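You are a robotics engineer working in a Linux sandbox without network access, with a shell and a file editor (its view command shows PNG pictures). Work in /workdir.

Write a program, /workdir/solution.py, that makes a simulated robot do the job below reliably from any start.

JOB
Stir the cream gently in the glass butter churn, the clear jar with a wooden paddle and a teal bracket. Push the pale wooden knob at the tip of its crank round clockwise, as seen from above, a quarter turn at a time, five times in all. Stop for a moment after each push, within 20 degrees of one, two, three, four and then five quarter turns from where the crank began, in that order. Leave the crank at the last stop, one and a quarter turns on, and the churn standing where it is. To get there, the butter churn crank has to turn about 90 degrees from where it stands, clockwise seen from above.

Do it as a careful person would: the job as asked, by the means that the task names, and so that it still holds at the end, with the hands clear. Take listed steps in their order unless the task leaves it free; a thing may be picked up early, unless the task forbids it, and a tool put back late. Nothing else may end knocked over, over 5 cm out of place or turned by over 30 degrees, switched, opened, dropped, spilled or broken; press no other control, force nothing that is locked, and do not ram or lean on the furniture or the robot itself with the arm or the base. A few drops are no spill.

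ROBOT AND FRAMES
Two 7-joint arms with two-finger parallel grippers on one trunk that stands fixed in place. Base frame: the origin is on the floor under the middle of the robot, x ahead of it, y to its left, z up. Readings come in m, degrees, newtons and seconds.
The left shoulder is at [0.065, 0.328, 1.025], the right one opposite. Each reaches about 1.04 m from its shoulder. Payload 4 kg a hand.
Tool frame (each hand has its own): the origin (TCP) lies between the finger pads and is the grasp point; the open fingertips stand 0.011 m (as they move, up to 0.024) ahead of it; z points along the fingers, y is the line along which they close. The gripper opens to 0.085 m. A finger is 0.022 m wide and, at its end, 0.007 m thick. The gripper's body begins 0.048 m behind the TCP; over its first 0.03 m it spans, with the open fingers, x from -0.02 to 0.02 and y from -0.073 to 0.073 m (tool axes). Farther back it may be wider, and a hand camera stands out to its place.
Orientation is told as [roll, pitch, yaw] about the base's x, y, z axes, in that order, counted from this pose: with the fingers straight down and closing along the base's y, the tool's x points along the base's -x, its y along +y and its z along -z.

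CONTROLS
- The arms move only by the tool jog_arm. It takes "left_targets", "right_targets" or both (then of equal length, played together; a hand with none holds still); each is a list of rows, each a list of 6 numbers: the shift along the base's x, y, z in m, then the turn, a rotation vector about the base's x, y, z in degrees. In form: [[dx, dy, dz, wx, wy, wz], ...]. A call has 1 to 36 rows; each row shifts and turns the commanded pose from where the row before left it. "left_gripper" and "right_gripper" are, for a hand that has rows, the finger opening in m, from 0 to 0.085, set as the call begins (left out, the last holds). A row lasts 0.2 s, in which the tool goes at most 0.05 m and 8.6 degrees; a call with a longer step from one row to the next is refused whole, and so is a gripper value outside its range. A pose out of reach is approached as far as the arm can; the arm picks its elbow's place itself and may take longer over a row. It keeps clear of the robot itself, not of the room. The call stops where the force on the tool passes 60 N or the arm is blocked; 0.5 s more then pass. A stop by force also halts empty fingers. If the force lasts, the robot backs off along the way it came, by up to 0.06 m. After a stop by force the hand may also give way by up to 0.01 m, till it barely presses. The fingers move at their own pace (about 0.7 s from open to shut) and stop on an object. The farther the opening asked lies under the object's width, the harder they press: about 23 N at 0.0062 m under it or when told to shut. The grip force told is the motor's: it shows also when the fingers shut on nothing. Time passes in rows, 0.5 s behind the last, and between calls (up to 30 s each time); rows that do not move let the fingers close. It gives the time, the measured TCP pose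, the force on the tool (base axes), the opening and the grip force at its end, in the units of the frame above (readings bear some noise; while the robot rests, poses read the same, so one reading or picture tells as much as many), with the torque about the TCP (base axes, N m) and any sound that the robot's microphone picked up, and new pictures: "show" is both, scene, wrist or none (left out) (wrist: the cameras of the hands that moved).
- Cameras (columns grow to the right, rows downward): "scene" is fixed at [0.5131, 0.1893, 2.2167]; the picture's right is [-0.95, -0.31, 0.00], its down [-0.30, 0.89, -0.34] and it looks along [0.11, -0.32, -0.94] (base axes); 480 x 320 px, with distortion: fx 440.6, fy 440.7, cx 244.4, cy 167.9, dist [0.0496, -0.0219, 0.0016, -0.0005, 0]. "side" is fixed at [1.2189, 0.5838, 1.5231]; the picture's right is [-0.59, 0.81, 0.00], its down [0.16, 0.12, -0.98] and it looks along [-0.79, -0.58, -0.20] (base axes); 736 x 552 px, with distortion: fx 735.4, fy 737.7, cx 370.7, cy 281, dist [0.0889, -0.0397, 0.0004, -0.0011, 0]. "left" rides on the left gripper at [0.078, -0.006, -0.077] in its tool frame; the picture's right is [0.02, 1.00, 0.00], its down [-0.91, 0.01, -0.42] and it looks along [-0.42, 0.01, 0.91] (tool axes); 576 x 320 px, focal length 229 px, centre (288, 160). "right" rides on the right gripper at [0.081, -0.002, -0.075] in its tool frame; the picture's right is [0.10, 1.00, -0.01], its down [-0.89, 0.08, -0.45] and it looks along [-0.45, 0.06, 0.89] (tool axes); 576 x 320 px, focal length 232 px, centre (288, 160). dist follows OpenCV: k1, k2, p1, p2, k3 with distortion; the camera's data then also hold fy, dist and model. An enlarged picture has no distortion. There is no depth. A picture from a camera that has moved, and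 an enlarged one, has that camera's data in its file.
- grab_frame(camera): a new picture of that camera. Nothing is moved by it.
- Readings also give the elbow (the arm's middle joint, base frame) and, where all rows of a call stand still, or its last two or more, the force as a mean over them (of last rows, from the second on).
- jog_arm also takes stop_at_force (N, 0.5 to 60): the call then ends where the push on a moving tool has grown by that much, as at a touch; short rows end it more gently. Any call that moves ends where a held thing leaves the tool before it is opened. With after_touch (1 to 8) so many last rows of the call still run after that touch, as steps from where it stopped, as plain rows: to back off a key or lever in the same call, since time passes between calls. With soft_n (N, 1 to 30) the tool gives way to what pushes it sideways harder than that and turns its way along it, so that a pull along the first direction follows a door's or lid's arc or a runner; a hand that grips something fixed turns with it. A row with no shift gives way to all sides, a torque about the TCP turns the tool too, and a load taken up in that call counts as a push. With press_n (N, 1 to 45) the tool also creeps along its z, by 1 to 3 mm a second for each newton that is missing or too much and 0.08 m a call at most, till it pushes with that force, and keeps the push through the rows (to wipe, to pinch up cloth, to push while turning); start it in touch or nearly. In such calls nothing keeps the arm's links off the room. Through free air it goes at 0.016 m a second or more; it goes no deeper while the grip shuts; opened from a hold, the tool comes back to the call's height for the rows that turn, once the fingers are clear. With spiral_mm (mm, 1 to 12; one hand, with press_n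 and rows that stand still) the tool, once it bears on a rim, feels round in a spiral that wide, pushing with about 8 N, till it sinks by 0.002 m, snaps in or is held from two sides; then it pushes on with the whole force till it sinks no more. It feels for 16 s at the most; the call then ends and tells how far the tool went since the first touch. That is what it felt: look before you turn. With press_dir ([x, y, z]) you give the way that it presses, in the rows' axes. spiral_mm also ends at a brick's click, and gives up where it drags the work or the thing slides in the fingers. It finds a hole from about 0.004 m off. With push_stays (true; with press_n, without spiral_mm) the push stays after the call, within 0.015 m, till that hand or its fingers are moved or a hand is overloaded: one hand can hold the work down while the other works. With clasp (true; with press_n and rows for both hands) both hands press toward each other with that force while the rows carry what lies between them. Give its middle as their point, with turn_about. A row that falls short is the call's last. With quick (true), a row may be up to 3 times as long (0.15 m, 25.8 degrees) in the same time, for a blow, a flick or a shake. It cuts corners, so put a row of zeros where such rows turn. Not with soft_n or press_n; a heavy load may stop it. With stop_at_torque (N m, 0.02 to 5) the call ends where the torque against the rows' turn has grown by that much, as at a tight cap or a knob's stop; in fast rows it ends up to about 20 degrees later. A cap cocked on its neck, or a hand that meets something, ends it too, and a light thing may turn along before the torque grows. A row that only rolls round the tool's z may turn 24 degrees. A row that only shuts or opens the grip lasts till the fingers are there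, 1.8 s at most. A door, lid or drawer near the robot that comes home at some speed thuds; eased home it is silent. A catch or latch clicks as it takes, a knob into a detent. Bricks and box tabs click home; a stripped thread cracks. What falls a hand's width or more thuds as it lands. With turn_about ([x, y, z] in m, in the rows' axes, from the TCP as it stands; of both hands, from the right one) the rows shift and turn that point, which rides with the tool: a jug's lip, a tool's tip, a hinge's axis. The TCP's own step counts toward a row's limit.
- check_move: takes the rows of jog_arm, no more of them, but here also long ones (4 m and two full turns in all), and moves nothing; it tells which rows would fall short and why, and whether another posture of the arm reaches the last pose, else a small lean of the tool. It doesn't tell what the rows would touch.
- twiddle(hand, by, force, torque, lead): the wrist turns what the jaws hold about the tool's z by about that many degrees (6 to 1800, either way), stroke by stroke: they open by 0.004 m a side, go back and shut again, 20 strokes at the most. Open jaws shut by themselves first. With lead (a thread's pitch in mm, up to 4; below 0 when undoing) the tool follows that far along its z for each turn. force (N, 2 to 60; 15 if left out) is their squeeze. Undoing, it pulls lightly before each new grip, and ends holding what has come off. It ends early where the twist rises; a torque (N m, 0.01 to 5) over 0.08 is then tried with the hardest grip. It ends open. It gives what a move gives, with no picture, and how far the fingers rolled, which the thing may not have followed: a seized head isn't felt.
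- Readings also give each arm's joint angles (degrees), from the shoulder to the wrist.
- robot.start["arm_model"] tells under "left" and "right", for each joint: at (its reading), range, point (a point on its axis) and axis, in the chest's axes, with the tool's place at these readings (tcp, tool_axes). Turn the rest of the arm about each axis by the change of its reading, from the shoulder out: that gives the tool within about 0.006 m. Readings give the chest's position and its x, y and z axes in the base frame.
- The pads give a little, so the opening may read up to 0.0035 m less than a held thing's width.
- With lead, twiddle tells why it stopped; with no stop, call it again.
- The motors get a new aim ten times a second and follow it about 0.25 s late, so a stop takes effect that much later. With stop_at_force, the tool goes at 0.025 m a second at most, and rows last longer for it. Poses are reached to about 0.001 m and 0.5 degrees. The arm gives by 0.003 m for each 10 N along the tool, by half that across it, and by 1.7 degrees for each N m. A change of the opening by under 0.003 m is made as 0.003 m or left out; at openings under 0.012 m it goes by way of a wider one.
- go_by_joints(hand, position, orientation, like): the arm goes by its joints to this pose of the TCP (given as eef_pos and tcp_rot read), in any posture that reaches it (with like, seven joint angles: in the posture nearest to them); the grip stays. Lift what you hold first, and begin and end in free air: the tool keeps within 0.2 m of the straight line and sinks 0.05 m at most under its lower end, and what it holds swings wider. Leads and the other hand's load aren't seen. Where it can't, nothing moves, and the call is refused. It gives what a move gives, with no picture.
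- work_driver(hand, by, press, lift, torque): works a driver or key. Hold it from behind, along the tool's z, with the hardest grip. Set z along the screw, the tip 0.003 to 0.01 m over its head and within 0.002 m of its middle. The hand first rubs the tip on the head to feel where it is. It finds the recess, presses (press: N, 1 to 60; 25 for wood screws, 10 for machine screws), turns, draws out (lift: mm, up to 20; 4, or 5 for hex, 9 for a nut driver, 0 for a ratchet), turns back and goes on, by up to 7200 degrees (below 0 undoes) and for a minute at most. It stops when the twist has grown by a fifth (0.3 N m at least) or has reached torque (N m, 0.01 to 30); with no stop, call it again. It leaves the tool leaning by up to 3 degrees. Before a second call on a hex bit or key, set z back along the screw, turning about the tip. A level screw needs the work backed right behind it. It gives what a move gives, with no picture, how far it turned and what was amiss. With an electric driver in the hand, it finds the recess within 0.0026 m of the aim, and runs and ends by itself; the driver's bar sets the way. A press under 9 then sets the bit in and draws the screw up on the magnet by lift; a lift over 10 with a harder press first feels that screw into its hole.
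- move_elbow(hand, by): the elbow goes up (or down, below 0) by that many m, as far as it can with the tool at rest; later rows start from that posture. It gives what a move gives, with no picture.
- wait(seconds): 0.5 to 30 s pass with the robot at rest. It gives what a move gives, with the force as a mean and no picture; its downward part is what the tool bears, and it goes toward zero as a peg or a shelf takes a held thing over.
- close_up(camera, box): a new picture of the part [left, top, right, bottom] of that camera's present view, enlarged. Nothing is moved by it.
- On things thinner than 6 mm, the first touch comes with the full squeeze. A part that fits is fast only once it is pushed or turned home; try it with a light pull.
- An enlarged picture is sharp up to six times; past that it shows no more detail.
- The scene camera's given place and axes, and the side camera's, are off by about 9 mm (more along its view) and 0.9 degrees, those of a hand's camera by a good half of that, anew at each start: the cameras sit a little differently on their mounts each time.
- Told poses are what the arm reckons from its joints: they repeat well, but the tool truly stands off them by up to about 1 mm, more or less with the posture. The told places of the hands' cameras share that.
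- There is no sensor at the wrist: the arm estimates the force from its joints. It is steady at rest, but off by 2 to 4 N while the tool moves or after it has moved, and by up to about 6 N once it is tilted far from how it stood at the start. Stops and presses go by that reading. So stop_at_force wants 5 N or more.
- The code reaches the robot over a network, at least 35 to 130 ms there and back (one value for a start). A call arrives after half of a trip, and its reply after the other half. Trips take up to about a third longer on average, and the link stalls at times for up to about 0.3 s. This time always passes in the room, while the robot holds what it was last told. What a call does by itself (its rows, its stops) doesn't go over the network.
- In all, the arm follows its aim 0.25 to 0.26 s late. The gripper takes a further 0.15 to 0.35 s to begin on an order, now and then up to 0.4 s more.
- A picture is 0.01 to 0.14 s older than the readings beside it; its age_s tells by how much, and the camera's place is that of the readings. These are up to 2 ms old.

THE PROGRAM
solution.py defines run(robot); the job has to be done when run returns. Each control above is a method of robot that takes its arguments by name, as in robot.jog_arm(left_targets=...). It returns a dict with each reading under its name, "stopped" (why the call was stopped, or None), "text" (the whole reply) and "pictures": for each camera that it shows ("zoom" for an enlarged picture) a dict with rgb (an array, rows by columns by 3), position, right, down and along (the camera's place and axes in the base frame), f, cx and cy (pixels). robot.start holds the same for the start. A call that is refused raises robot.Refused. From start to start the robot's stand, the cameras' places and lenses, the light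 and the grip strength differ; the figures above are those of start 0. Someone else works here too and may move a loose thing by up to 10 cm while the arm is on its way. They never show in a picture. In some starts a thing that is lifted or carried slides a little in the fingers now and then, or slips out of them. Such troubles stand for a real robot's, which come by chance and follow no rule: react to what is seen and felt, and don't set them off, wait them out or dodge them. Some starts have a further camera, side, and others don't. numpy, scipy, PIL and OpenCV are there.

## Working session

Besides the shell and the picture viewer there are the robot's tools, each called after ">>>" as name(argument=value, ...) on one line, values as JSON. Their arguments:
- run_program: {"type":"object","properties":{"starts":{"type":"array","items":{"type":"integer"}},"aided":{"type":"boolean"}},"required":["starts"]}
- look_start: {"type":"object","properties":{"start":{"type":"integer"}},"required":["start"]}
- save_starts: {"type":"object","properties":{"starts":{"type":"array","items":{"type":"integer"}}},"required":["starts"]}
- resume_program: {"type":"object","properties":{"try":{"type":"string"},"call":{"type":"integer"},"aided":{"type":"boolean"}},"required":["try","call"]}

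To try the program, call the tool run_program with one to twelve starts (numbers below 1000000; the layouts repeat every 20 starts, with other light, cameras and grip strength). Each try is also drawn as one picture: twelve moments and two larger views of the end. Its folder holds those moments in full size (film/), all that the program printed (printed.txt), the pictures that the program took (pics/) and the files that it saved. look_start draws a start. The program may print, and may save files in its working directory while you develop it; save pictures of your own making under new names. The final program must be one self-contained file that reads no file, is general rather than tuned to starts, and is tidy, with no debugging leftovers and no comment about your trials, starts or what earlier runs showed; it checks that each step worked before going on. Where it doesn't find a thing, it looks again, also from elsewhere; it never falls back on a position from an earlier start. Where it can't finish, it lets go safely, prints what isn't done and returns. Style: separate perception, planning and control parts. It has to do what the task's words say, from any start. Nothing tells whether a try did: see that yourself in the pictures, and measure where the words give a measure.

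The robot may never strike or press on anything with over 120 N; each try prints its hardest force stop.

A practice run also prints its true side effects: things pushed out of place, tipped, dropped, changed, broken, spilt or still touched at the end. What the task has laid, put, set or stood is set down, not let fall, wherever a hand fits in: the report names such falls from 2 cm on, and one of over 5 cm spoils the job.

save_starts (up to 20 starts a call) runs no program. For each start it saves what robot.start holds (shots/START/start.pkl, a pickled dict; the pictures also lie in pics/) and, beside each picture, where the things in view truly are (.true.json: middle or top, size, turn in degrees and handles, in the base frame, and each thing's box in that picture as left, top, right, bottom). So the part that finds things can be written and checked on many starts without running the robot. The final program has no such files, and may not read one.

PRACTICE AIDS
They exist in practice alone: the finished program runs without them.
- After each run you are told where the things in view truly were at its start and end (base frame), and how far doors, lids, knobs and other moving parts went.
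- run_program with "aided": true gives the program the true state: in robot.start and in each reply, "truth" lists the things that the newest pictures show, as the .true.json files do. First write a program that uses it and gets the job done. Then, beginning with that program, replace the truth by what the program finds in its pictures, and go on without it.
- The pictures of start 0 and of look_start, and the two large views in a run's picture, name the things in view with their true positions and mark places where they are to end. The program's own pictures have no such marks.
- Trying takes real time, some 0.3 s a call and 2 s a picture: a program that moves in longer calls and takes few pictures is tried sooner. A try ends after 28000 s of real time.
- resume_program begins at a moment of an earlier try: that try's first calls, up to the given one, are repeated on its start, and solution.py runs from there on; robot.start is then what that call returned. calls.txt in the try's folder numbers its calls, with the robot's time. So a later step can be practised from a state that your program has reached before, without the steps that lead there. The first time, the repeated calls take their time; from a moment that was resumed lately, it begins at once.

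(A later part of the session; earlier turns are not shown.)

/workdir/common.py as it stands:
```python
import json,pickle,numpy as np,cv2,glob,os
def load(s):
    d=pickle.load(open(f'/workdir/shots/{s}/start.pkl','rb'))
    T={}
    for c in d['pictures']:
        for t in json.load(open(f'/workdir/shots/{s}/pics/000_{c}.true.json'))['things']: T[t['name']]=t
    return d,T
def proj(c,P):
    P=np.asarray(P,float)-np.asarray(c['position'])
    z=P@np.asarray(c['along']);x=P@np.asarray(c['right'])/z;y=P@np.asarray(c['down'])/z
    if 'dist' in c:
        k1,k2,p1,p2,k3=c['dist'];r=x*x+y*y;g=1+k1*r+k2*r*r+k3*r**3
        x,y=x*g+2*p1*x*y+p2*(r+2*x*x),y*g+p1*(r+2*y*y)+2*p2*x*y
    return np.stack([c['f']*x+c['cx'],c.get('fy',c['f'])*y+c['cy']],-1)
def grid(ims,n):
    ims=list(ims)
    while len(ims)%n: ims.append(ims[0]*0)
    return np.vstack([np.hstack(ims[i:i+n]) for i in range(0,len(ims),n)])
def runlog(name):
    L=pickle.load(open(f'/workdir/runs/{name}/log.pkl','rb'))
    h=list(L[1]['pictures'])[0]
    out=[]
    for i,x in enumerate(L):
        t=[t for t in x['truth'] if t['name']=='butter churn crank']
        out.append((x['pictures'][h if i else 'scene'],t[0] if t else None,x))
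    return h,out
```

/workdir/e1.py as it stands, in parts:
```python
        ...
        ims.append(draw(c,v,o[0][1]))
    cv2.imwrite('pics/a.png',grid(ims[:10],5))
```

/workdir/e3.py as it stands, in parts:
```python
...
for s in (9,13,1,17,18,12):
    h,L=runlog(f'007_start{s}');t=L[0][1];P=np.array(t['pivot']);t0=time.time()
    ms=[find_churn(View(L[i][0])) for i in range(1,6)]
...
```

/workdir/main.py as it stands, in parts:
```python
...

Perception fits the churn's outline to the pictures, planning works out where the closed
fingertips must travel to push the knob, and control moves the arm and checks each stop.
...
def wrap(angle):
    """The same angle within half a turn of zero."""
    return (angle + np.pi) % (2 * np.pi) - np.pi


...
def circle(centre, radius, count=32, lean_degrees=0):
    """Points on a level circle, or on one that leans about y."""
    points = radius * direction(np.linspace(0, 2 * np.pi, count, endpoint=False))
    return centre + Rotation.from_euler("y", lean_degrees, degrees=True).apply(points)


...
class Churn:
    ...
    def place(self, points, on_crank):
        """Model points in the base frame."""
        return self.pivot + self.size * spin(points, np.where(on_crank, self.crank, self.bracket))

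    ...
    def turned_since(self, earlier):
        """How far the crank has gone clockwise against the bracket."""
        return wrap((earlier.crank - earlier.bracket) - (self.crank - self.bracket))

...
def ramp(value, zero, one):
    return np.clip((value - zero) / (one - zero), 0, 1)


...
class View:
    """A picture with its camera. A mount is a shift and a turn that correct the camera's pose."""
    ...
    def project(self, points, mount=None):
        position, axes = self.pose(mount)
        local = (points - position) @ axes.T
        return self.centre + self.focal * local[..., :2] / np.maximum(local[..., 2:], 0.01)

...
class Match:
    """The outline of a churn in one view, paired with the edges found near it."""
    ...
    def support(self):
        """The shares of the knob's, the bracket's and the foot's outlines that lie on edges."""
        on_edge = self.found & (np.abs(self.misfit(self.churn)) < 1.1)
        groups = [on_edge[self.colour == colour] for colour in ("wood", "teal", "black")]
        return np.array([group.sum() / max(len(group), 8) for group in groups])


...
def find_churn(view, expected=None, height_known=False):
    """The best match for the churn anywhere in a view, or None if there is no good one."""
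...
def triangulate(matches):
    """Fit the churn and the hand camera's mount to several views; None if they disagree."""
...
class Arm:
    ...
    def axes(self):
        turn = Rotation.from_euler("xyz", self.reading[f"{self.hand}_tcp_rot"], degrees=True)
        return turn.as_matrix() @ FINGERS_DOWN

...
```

```bash
cd /workdir && cat > viz.py <<'EOF'
from common import *
from main import *
def draw(v,ch,w=None,S=360):
    u=v.project(ch.pivot-[0,0,0.03]);w=w or int(v.focal[0]*0.14/((ch.pivot-v.position)@v.axes[2]));k=S/(2*w)
    M=np.array([[k,0,S/2-k*u[0]],[0,k,S/2-k*u[1]]])
    rgb=(cv2.cvtColor(cv2.merge(v.lab),cv2.COLOR_Lab2BGR)*255).clip(0,255).astype(np.uint8)
    im=cv2.warpAffine(rgb,M,(S,S),flags=cv2.INTER_CUBIC);m=Match(v,ch,2)
    for p,f in zip(v.project(ch.place(m.points,m.on_crank)),m.found): cv2.circle(im,tuple(np.round(M@[*p,1]).astype(int).tolist()),1,(0,255,0) if f else (0,0,255),-1)
    cv2.putText(im,str(m.support().round(2)),(5,15),0,0.5,(255,0,0),1)
    return im
EOF
cat > e4.py <<'EOF'
from viz import *
import time
np.set_printoptions(linewidth=200,suppress=True)
ims=[]
for s in (9,13,1,17,18,12):
    h,L=runlog(f'007_start{s}');t=L[0][1];P=np.array(t['pivot']);t0=time.time()
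    ms=[find_churn(View(L[i][0])) for i in range(1,6)]
    ch,mount=triangulate([m for m in ms if m])
    print(s,'%.1f'%(time.time()-t0),((ch.pivot-P)*1e3).round(1),round(ch.size,3),(mount*1e3).round(1),*[m and m.support().round(1) for m in ms])
    o=[]
    for i in (7,9,11,13):
        v=View(L[i][0],mount);ex=replace(ch,crank=ch.crank+np.radians(L[i][1]['now']))
        m=find_churn(v,ex,True)
        ims.append(draw(v,m.churn if m else ex,S=300))
        o+=[m.support().round(1),((m.churn.pivot-P)*1e3).round(1)[:2],np.degrees(wrap(m.churn.turned_since(ch)+np.radians(L[i][1]['now']))).round(1),'|'] if m else ['None |']
    print('    ',*o)
cv2.imwrite('pics/a.png',grid(ims,6))
EOF
python e4.py
```

```text
9 2.0 [-0.5  0.2  0.3] 1.063 [-0.6 -3.  -4.  -8.   4.2  4.7] [1.  0.9 1. ] [1.  0.8 1. ] [0.9 0.8 1. ] [1.  0.8 1. ] [1.  0.6 1. ]
     [0.9 0.7 1. ] [-0.7  0.3] 0.1 | [0.7 0.8 1. ] [-0.2  0.3] 0.0 | [0.9 0.4 1. ] [-0.6  0.4] -1.8 | [1.  0.7 1. ] [-0.5 -0.1] -0.2 |
13 2.0 [ 1.   1.1 -0.4] 1.079 [-2.1 -4.1 -2.2  2.  -1.6 -2.5] [1.  0.9 1. ] [0.9 0.9 0.8] [0.8 0.9 1. ] [0.9 0.9 0.8] [0.9 0.9 1. ]
     [1.  0.9 1. ] [1.1 1.7] -0.4 | [1.  0.9 1. ] [0.7 1.4] -0.6 | [1.  0.8 1. ] [1.2 1.1] -0.4 | [0.9 0.9 1. ] [0.8 1.5] 0.2 |
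1 1.7 [-1.1 -1.1  2. ] 0.938 [ 1.7 -1.5 -5.9 -1.4  5.3 -4.1] [1.  0.7 1. ] [1.  0.7 1. ] [1.  0.8 1. ] [1.  0.6 1. ] [1.  0.6 1. ]
     [1.  0.7 1. ] [-1.2 -1.1] -0.0 | [1.  0.8 1. ] [-0.9 -1.2] 0.4 | None | [1.  0.7 1. ] [-0.8 -1. ] -0.5 |
17 1.9 [-1.4 -1.1  1.6] 1.074 [-1.8 -0.4  6.3 -2.2  5.5 -5.6] [1.  0.6 1. ] [0.3 0.6 1. ] [0.8 0.7 1. ] [1.  0.7 1. ] [0.7 0.7 1. ]
     [1.  0.7 1. ] [-1.2 -0.7] -0.3 | [1.  0.7 1. ] [-2.  -0.4] -0.1 | [0.9 0.3 1. ] [-1.2 -1.2] -0.1 | [1.  0.7 1. ] [-1.3 -1.1] -0.2 |
18 1.6 [-0.1  0.5  2.2] 0.971 [-0.8 -3.1  3.4 -2.5 -5.6 16.7] [1.  0.9 1. ] [0.7 0.8 1. ] [1.  0.6 1. ] [0.9 0.7 1. ] None
     [1.  0.8 1. ] [-0.8  0.4] 0.9 | [1.  0.8 1. ] [-0.2  0.6] 1.7 | [0.9 0.3 1. ] [-0.4 -0. ] 2.2 | [1.  0.7 1. ] [-0.1  0.3] -0.7 |
12 1.8 [ 0.6  0.5 -0.7] 1.039 [ 3.7 -3.5 -8.7  3.7 10.7 -3.1] [0.9 0.8 1. ] [0.8 0.6 1. ] [0.9 0.7 1. ] [1.  0.8 1. ] [0.9 0.7 1. ]
     [1.  0.6 1. ] [ 1.2 -0.1] -0.4 | [1.  0.7 1. ] [0.2 1.1] -0.3 | [1.  0.2 1. ] [-0.3  0.1] -0.3 | [0.9 0.7 1. ] [0.1 0.8] 0.2 |
```

View /workdir/pics/a.png

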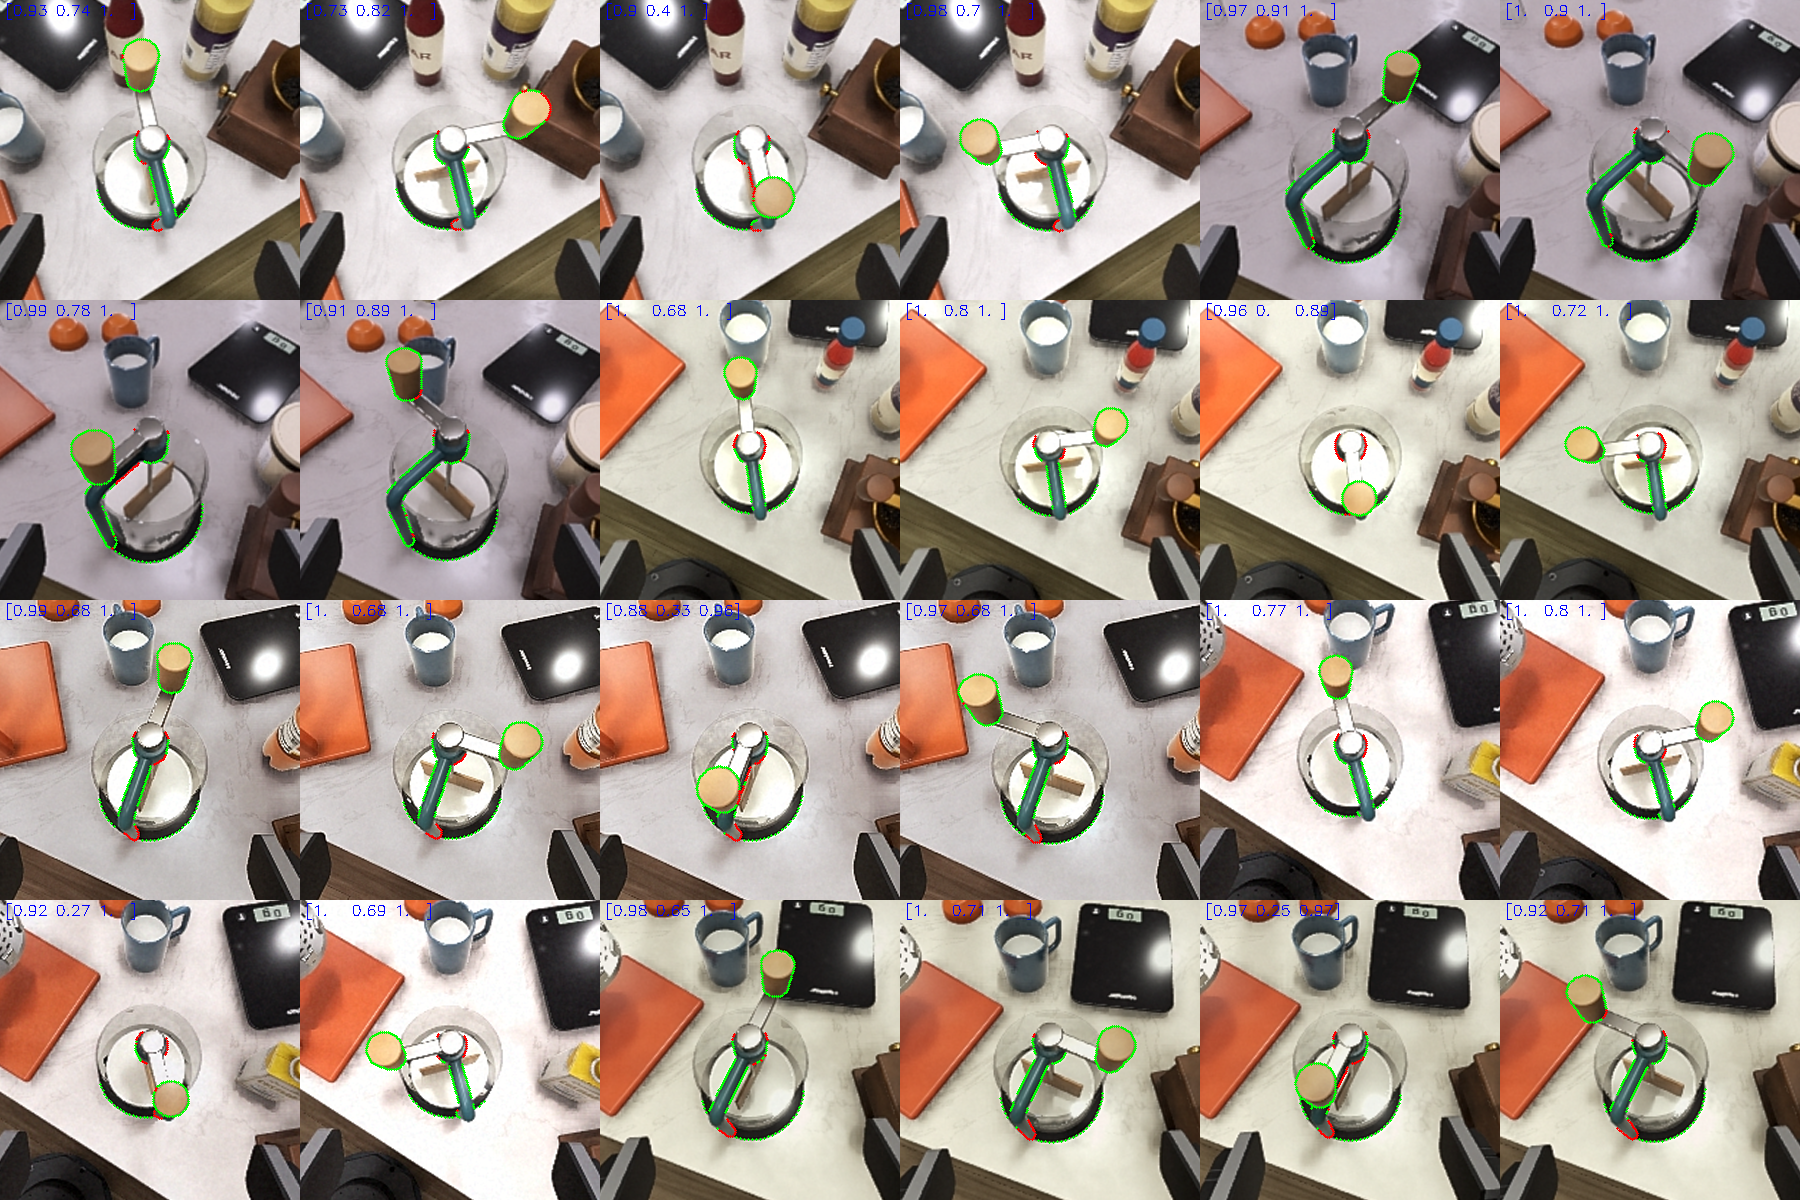

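```bash
cd /workdir && cat > e5.py <<'EOF'
from viz import *
ims=[]
for s in (17,18):
    h,L=runlog(f'007_start{s}')
    ms=[find_churn(View(L[i][0])) for i in range(1,6)]
    ch,mount=triangulate([m for m in ms if m])
    for i in range(1,6): ims.append(draw(View(L[i][0],mount),ch))
    for i in range(1,6):
        v=View(L[i][0]); m=find_churn(v,ch); print(s,i,m and m.support().round(2))
        u=v.project(ch.pivot).astype(int)
        im=(np.dstack([v.maps['teal'],v.maps['black'],v.maps['wood']])*255).astype(np.uint8)
        ims.append(cv2.resize(im[:,128:448],(360,360)))
cv2.imwrite('pics/a.png',grid(ims,5))
EOF
python e5.py
```

```text
17 1 [1.   0.63 1.  ]
17 2 [0.34 0.55 1.  ]
17 3 [0.81 0.69 1.  ]
17 4 [1.   0.74 1.  ]
17 5 [0.75 0.73 1.  ]
18 1 [0.98 0.87 1.  ]
18 2 [0.71 0.75 1.  ]
18 3 [0.96 0.65 1.  ]
18 4 [0.91 0.73 1.  ]
18 5 None
```

View /workdir/pics/a.png

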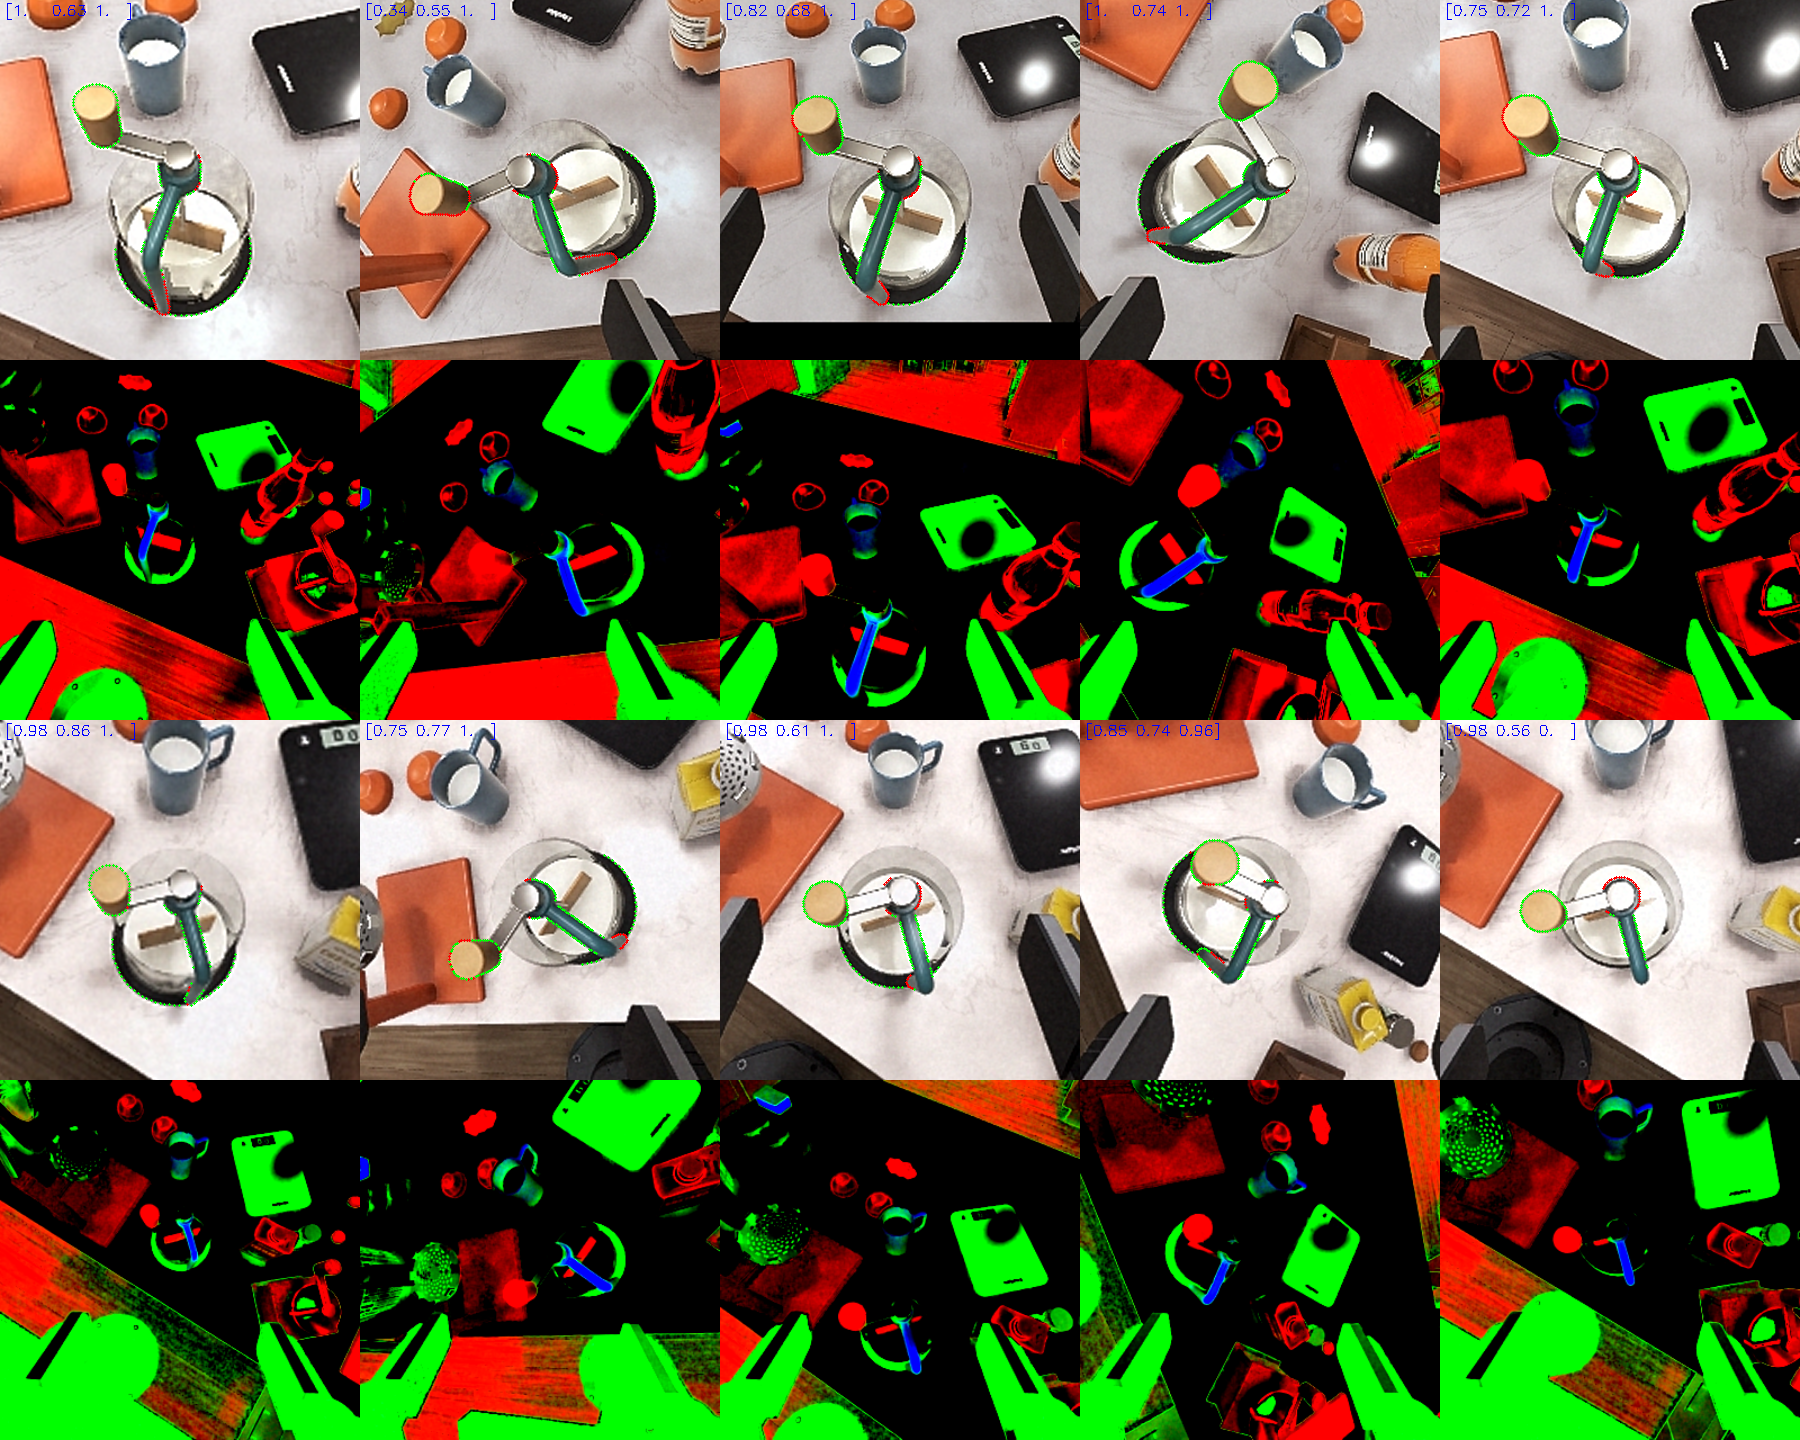

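```bash
cd /workdir && cat > e6.py <<'EOF'
from viz import *
np.set_printoptions(linewidth=200,suppress=True,precision=2)
def feats(pic):
    rgb = cv2.GaussianBlur(np.asarray(pic['rgb']).astype(np.float32), (0, 0), 0.6)
    grey = rgb.mean(axis=2)
    rgb /= np.maximum(np.median(rgb[grey >= np.percentile(grey, 70)], axis=0), 1)
    r,g,b=np.log(rgb+0.05).transpose(2,0,1)
    return np.dstack([r-g,g-b,rgb.max(2)])
for s in (9,13,1,17,18,12):
    h,L=runlog(f'007_start{s}')
    ms=[find_churn(View(L[i][0])) for i in range(1,6)]
    ch,mount=triangulate([m for m in ms if m])
    K=[];O=[]
    for i in (1,2,3,4,5,7,9,11,13):
        v=View(L[i][0],mount);ex=replace(ch,crank=ch.crank+np.radians(L[i][1]['now']));F=feats(L[i][0])
        m=np.zeros(F.shape[:2],np.uint8);cv2.fillConvexPoly(m,cv2.convexHull(v.project(ex.place(PARTS[0].points,True)).round().astype(np.int32)),1)
        m=cv2.erode(m,np.ones((5,5)));K.append(F[m>0])
        o=cv2.erode(((F[...,0]>0.4)&(F[...,2]>0.6)).astype(np.uint8),np.ones((15,15)));O.append(F[o>0])
    K=np.vstack(K);O=np.vstack(O)
    print(s,'knob',np.percentile(K,[2,50,98],axis=0).T.round(2).tolist(),'orange',np.percentile(O,[2,50,98],axis=0).T.round(2).tolist())
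o=[]
for s in range(40):
    d,T=load(s);c=d['pictures']['scene'];v=View(c);m=find_churn(v);F=feats(c)
    u=proj(c,m.churn.knob).astype(int);t=[t for n,t in T.items() if 'citrus' in n and 'lever' not in n]
    o.append((s,F[u[1],u[0]].round(2),[n for n in T if 'citrus' in n] if s==0 else ''))
print(o)
d,T=load(0);print([t for n,t in T.items() if 'citrus' in n or 'press' in n])
ims=[]
for s in (0,6,11,20,23,31,38,1):
    d,T=load(s);c=d['pictures']['scene'];F=feats(c)
    ims+= [c['rgb'][...,::-1],np.dstack([(ramp(F[...,0],0,1)*255).astype(np.uint8),(View(c).maps['orange']*255).astype(np.uint8),(ramp(F[...,0],0,1)*255).astype(np.uint8)])]
cv2.imwrite('pics/a.png',grid(ims,4))
EOF
python e6.py
```

```text
9 knob [[0.09, 0.13, 0.25], [0.19, 0.27, 0.39], [0.39, 0.96, 1.05]] orange [[0.5, 0.6, 0.68], [0.26, 0.42, 0.49], [0.64, 0.86, 0.95]]
13 knob [[0.13, 0.18, 0.28], [0.26, 0.32, 0.43], [0.32, 0.81, 1.06]] orange [[0.47, 0.58, 0.69], [0.2, 0.31, 0.43], [0.65, 0.94, 1.03]]
1 knob [[0.1, 0.15, 0.27], [0.21, 0.31, 0.44], [0.42, 1.09, 1.14]] orange [[0.55, 0.73, 0.9], [0.27, 0.48, 0.63], [0.66, 1.07, 1.17]]
17 knob [[0.09, 0.14, 0.3], [0.24, 0.3, 0.42], [0.37, 1.11, 1.19]] orange [[0.48, 0.61, 0.8], [0.3, 0.43, 0.9], [0.64, 1.04, 1.17]]
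18 knob [[0.1, 0.15, 0.3], [0.18, 0.29, 0.42], [0.38, 0.93, 1.0]] orange [[0.62, 0.67, 0.77], [0.29, 0.4, 0.47], [0.63, 0.86, 0.95]]
12 knob [[0.12, 0.15, 0.29], [0.16, 0.24, 0.36], [0.29, 0.91, 0.96]] orange [[0.55, 0.69, 0.77], [0.13, 0.31, 0.4], [0.67, 0.89, 0.98]]
[(0, array([0.11, 0.25, 1.11], dtype=float32), ['citrus press', 'citrus press lever']), (1, array([0.1 , 0.25, 1.12], dtype=float32), ''), (2, array([0.16, 0.3 , 1.03], dtype=float32), ''), (3, array([0.12, 0.2 , 0.92], dtype=float32), ''), (4, array([0.11, 0.23, 1.13], dtype=float32), ''), (5, array([0.18, 0.24, 1.06], dtype=float32), ''), (6, array([0.13, 0.25, 1.02], dtype=float32), ''), (7, array([0.13, 0.26, 1.13], dtype=float32), ''), (8, array([0.18, 0.2 , 1.05], dtype=float32), ''), (9, array([0.13, 0.3 , 1.03], dtype=float32), ''), (10, array([0.09, 0.21, 0.95], dtype=float32), ''), (11, array([0.09, 0.19, 1.18], dtype=float32), ''), (12, array([0.09, 0.12, 0.95], dtype=float32), ''), (13, array([0.14, 0.34, 1.05], dtype=float32), ''), (14, array([0.1 , 0.22, 1.01], dtype=float32), ''), (15, array([0.16, 0.2 , 0.94], dtype=float32), ''), (16, array([0.09, 0.17, 1.1 ], dtype=float32), ''), (17, array([0.09, 0.23, 1.16], dtype=float32), ''), (18, array([0.12, 0.26, 0.92], dtype=float32), ''), (19, array([0.11, 0.17, 1.14], dtype=float32), ''), (20, array([0.07, 0.19, 1.  ], dtype=float32), ''), (21, array([0.09, 0.16, 1.1 ], dtype=float32), ''), (22, array([0.13, 0.21, 1.01], dtype=float32), ''), (23, array([0.16, 0.17, 0.99], dtype=float32), ''), (24, array([0.11, 0.21, 1.2 ], dtype=float32), ''), (25, array([0.17, 0.26, 1.06], dtype=float32), ''), (26, array([0.12, 0.2 , 1.08], dtype=float32), ''), (27, array([0.14, 0.18, 0.85], dtype=float32), ''), (28, array([0.17, 0.25, 0.95], dtype=float32), ''),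 (29, array([0.1 , 0.13, 1.25], dtype=float32), ''), (30, array([0.11, 0.19, 0.94], dtype=float32), ''), (31, array([0.11, 0.21, 0.95], dtype=float32), ''), (32, array([0.12, 0.24, 1.12], dtype=float32), ''), (33, array([0.14, 0.19, 0.9 ], dtype=float32), ''), (34, array([0.14, 0.19, 1.05], dtype=float32), ''), (35, array([0.1 , 0.26, 0.98], dtype=float32), ''), (36, array([0.12, 0.22, 1.01], dtype=float32), ''), (37, array([0.12, 0.18, 0.98], dtype=float32), ''), (38, array([0.1 , 0.16, 0.93], dtype=float32), ''), (39, array([0.17, 0.21, 1.08], dtype=float32), '')]
[{'name': 'citrus press', 'centre': [0.735, 0.234, 1.101], 'size': [0.181, 0.224, 0.25], 'yaw': 57.0, 'tilt': 0, 'foot_top_z': [0.975, 1.226], 'box': [285, 458, 480, 564]}, {'name': 'citrus press lever', 'centre': [0.72, 0.244, 1.391], 'handles': [[0.74, 0.231, 1.5]], 'moves': 'turns', 'axis': [0.55, 0.84, 0.0], 'pivot': [0.659, 0.283, 1.234], 'now': -70.0, 'shut_open': [-70.0, 8.0], 'box': [328, 109, 468, 460]}]
```

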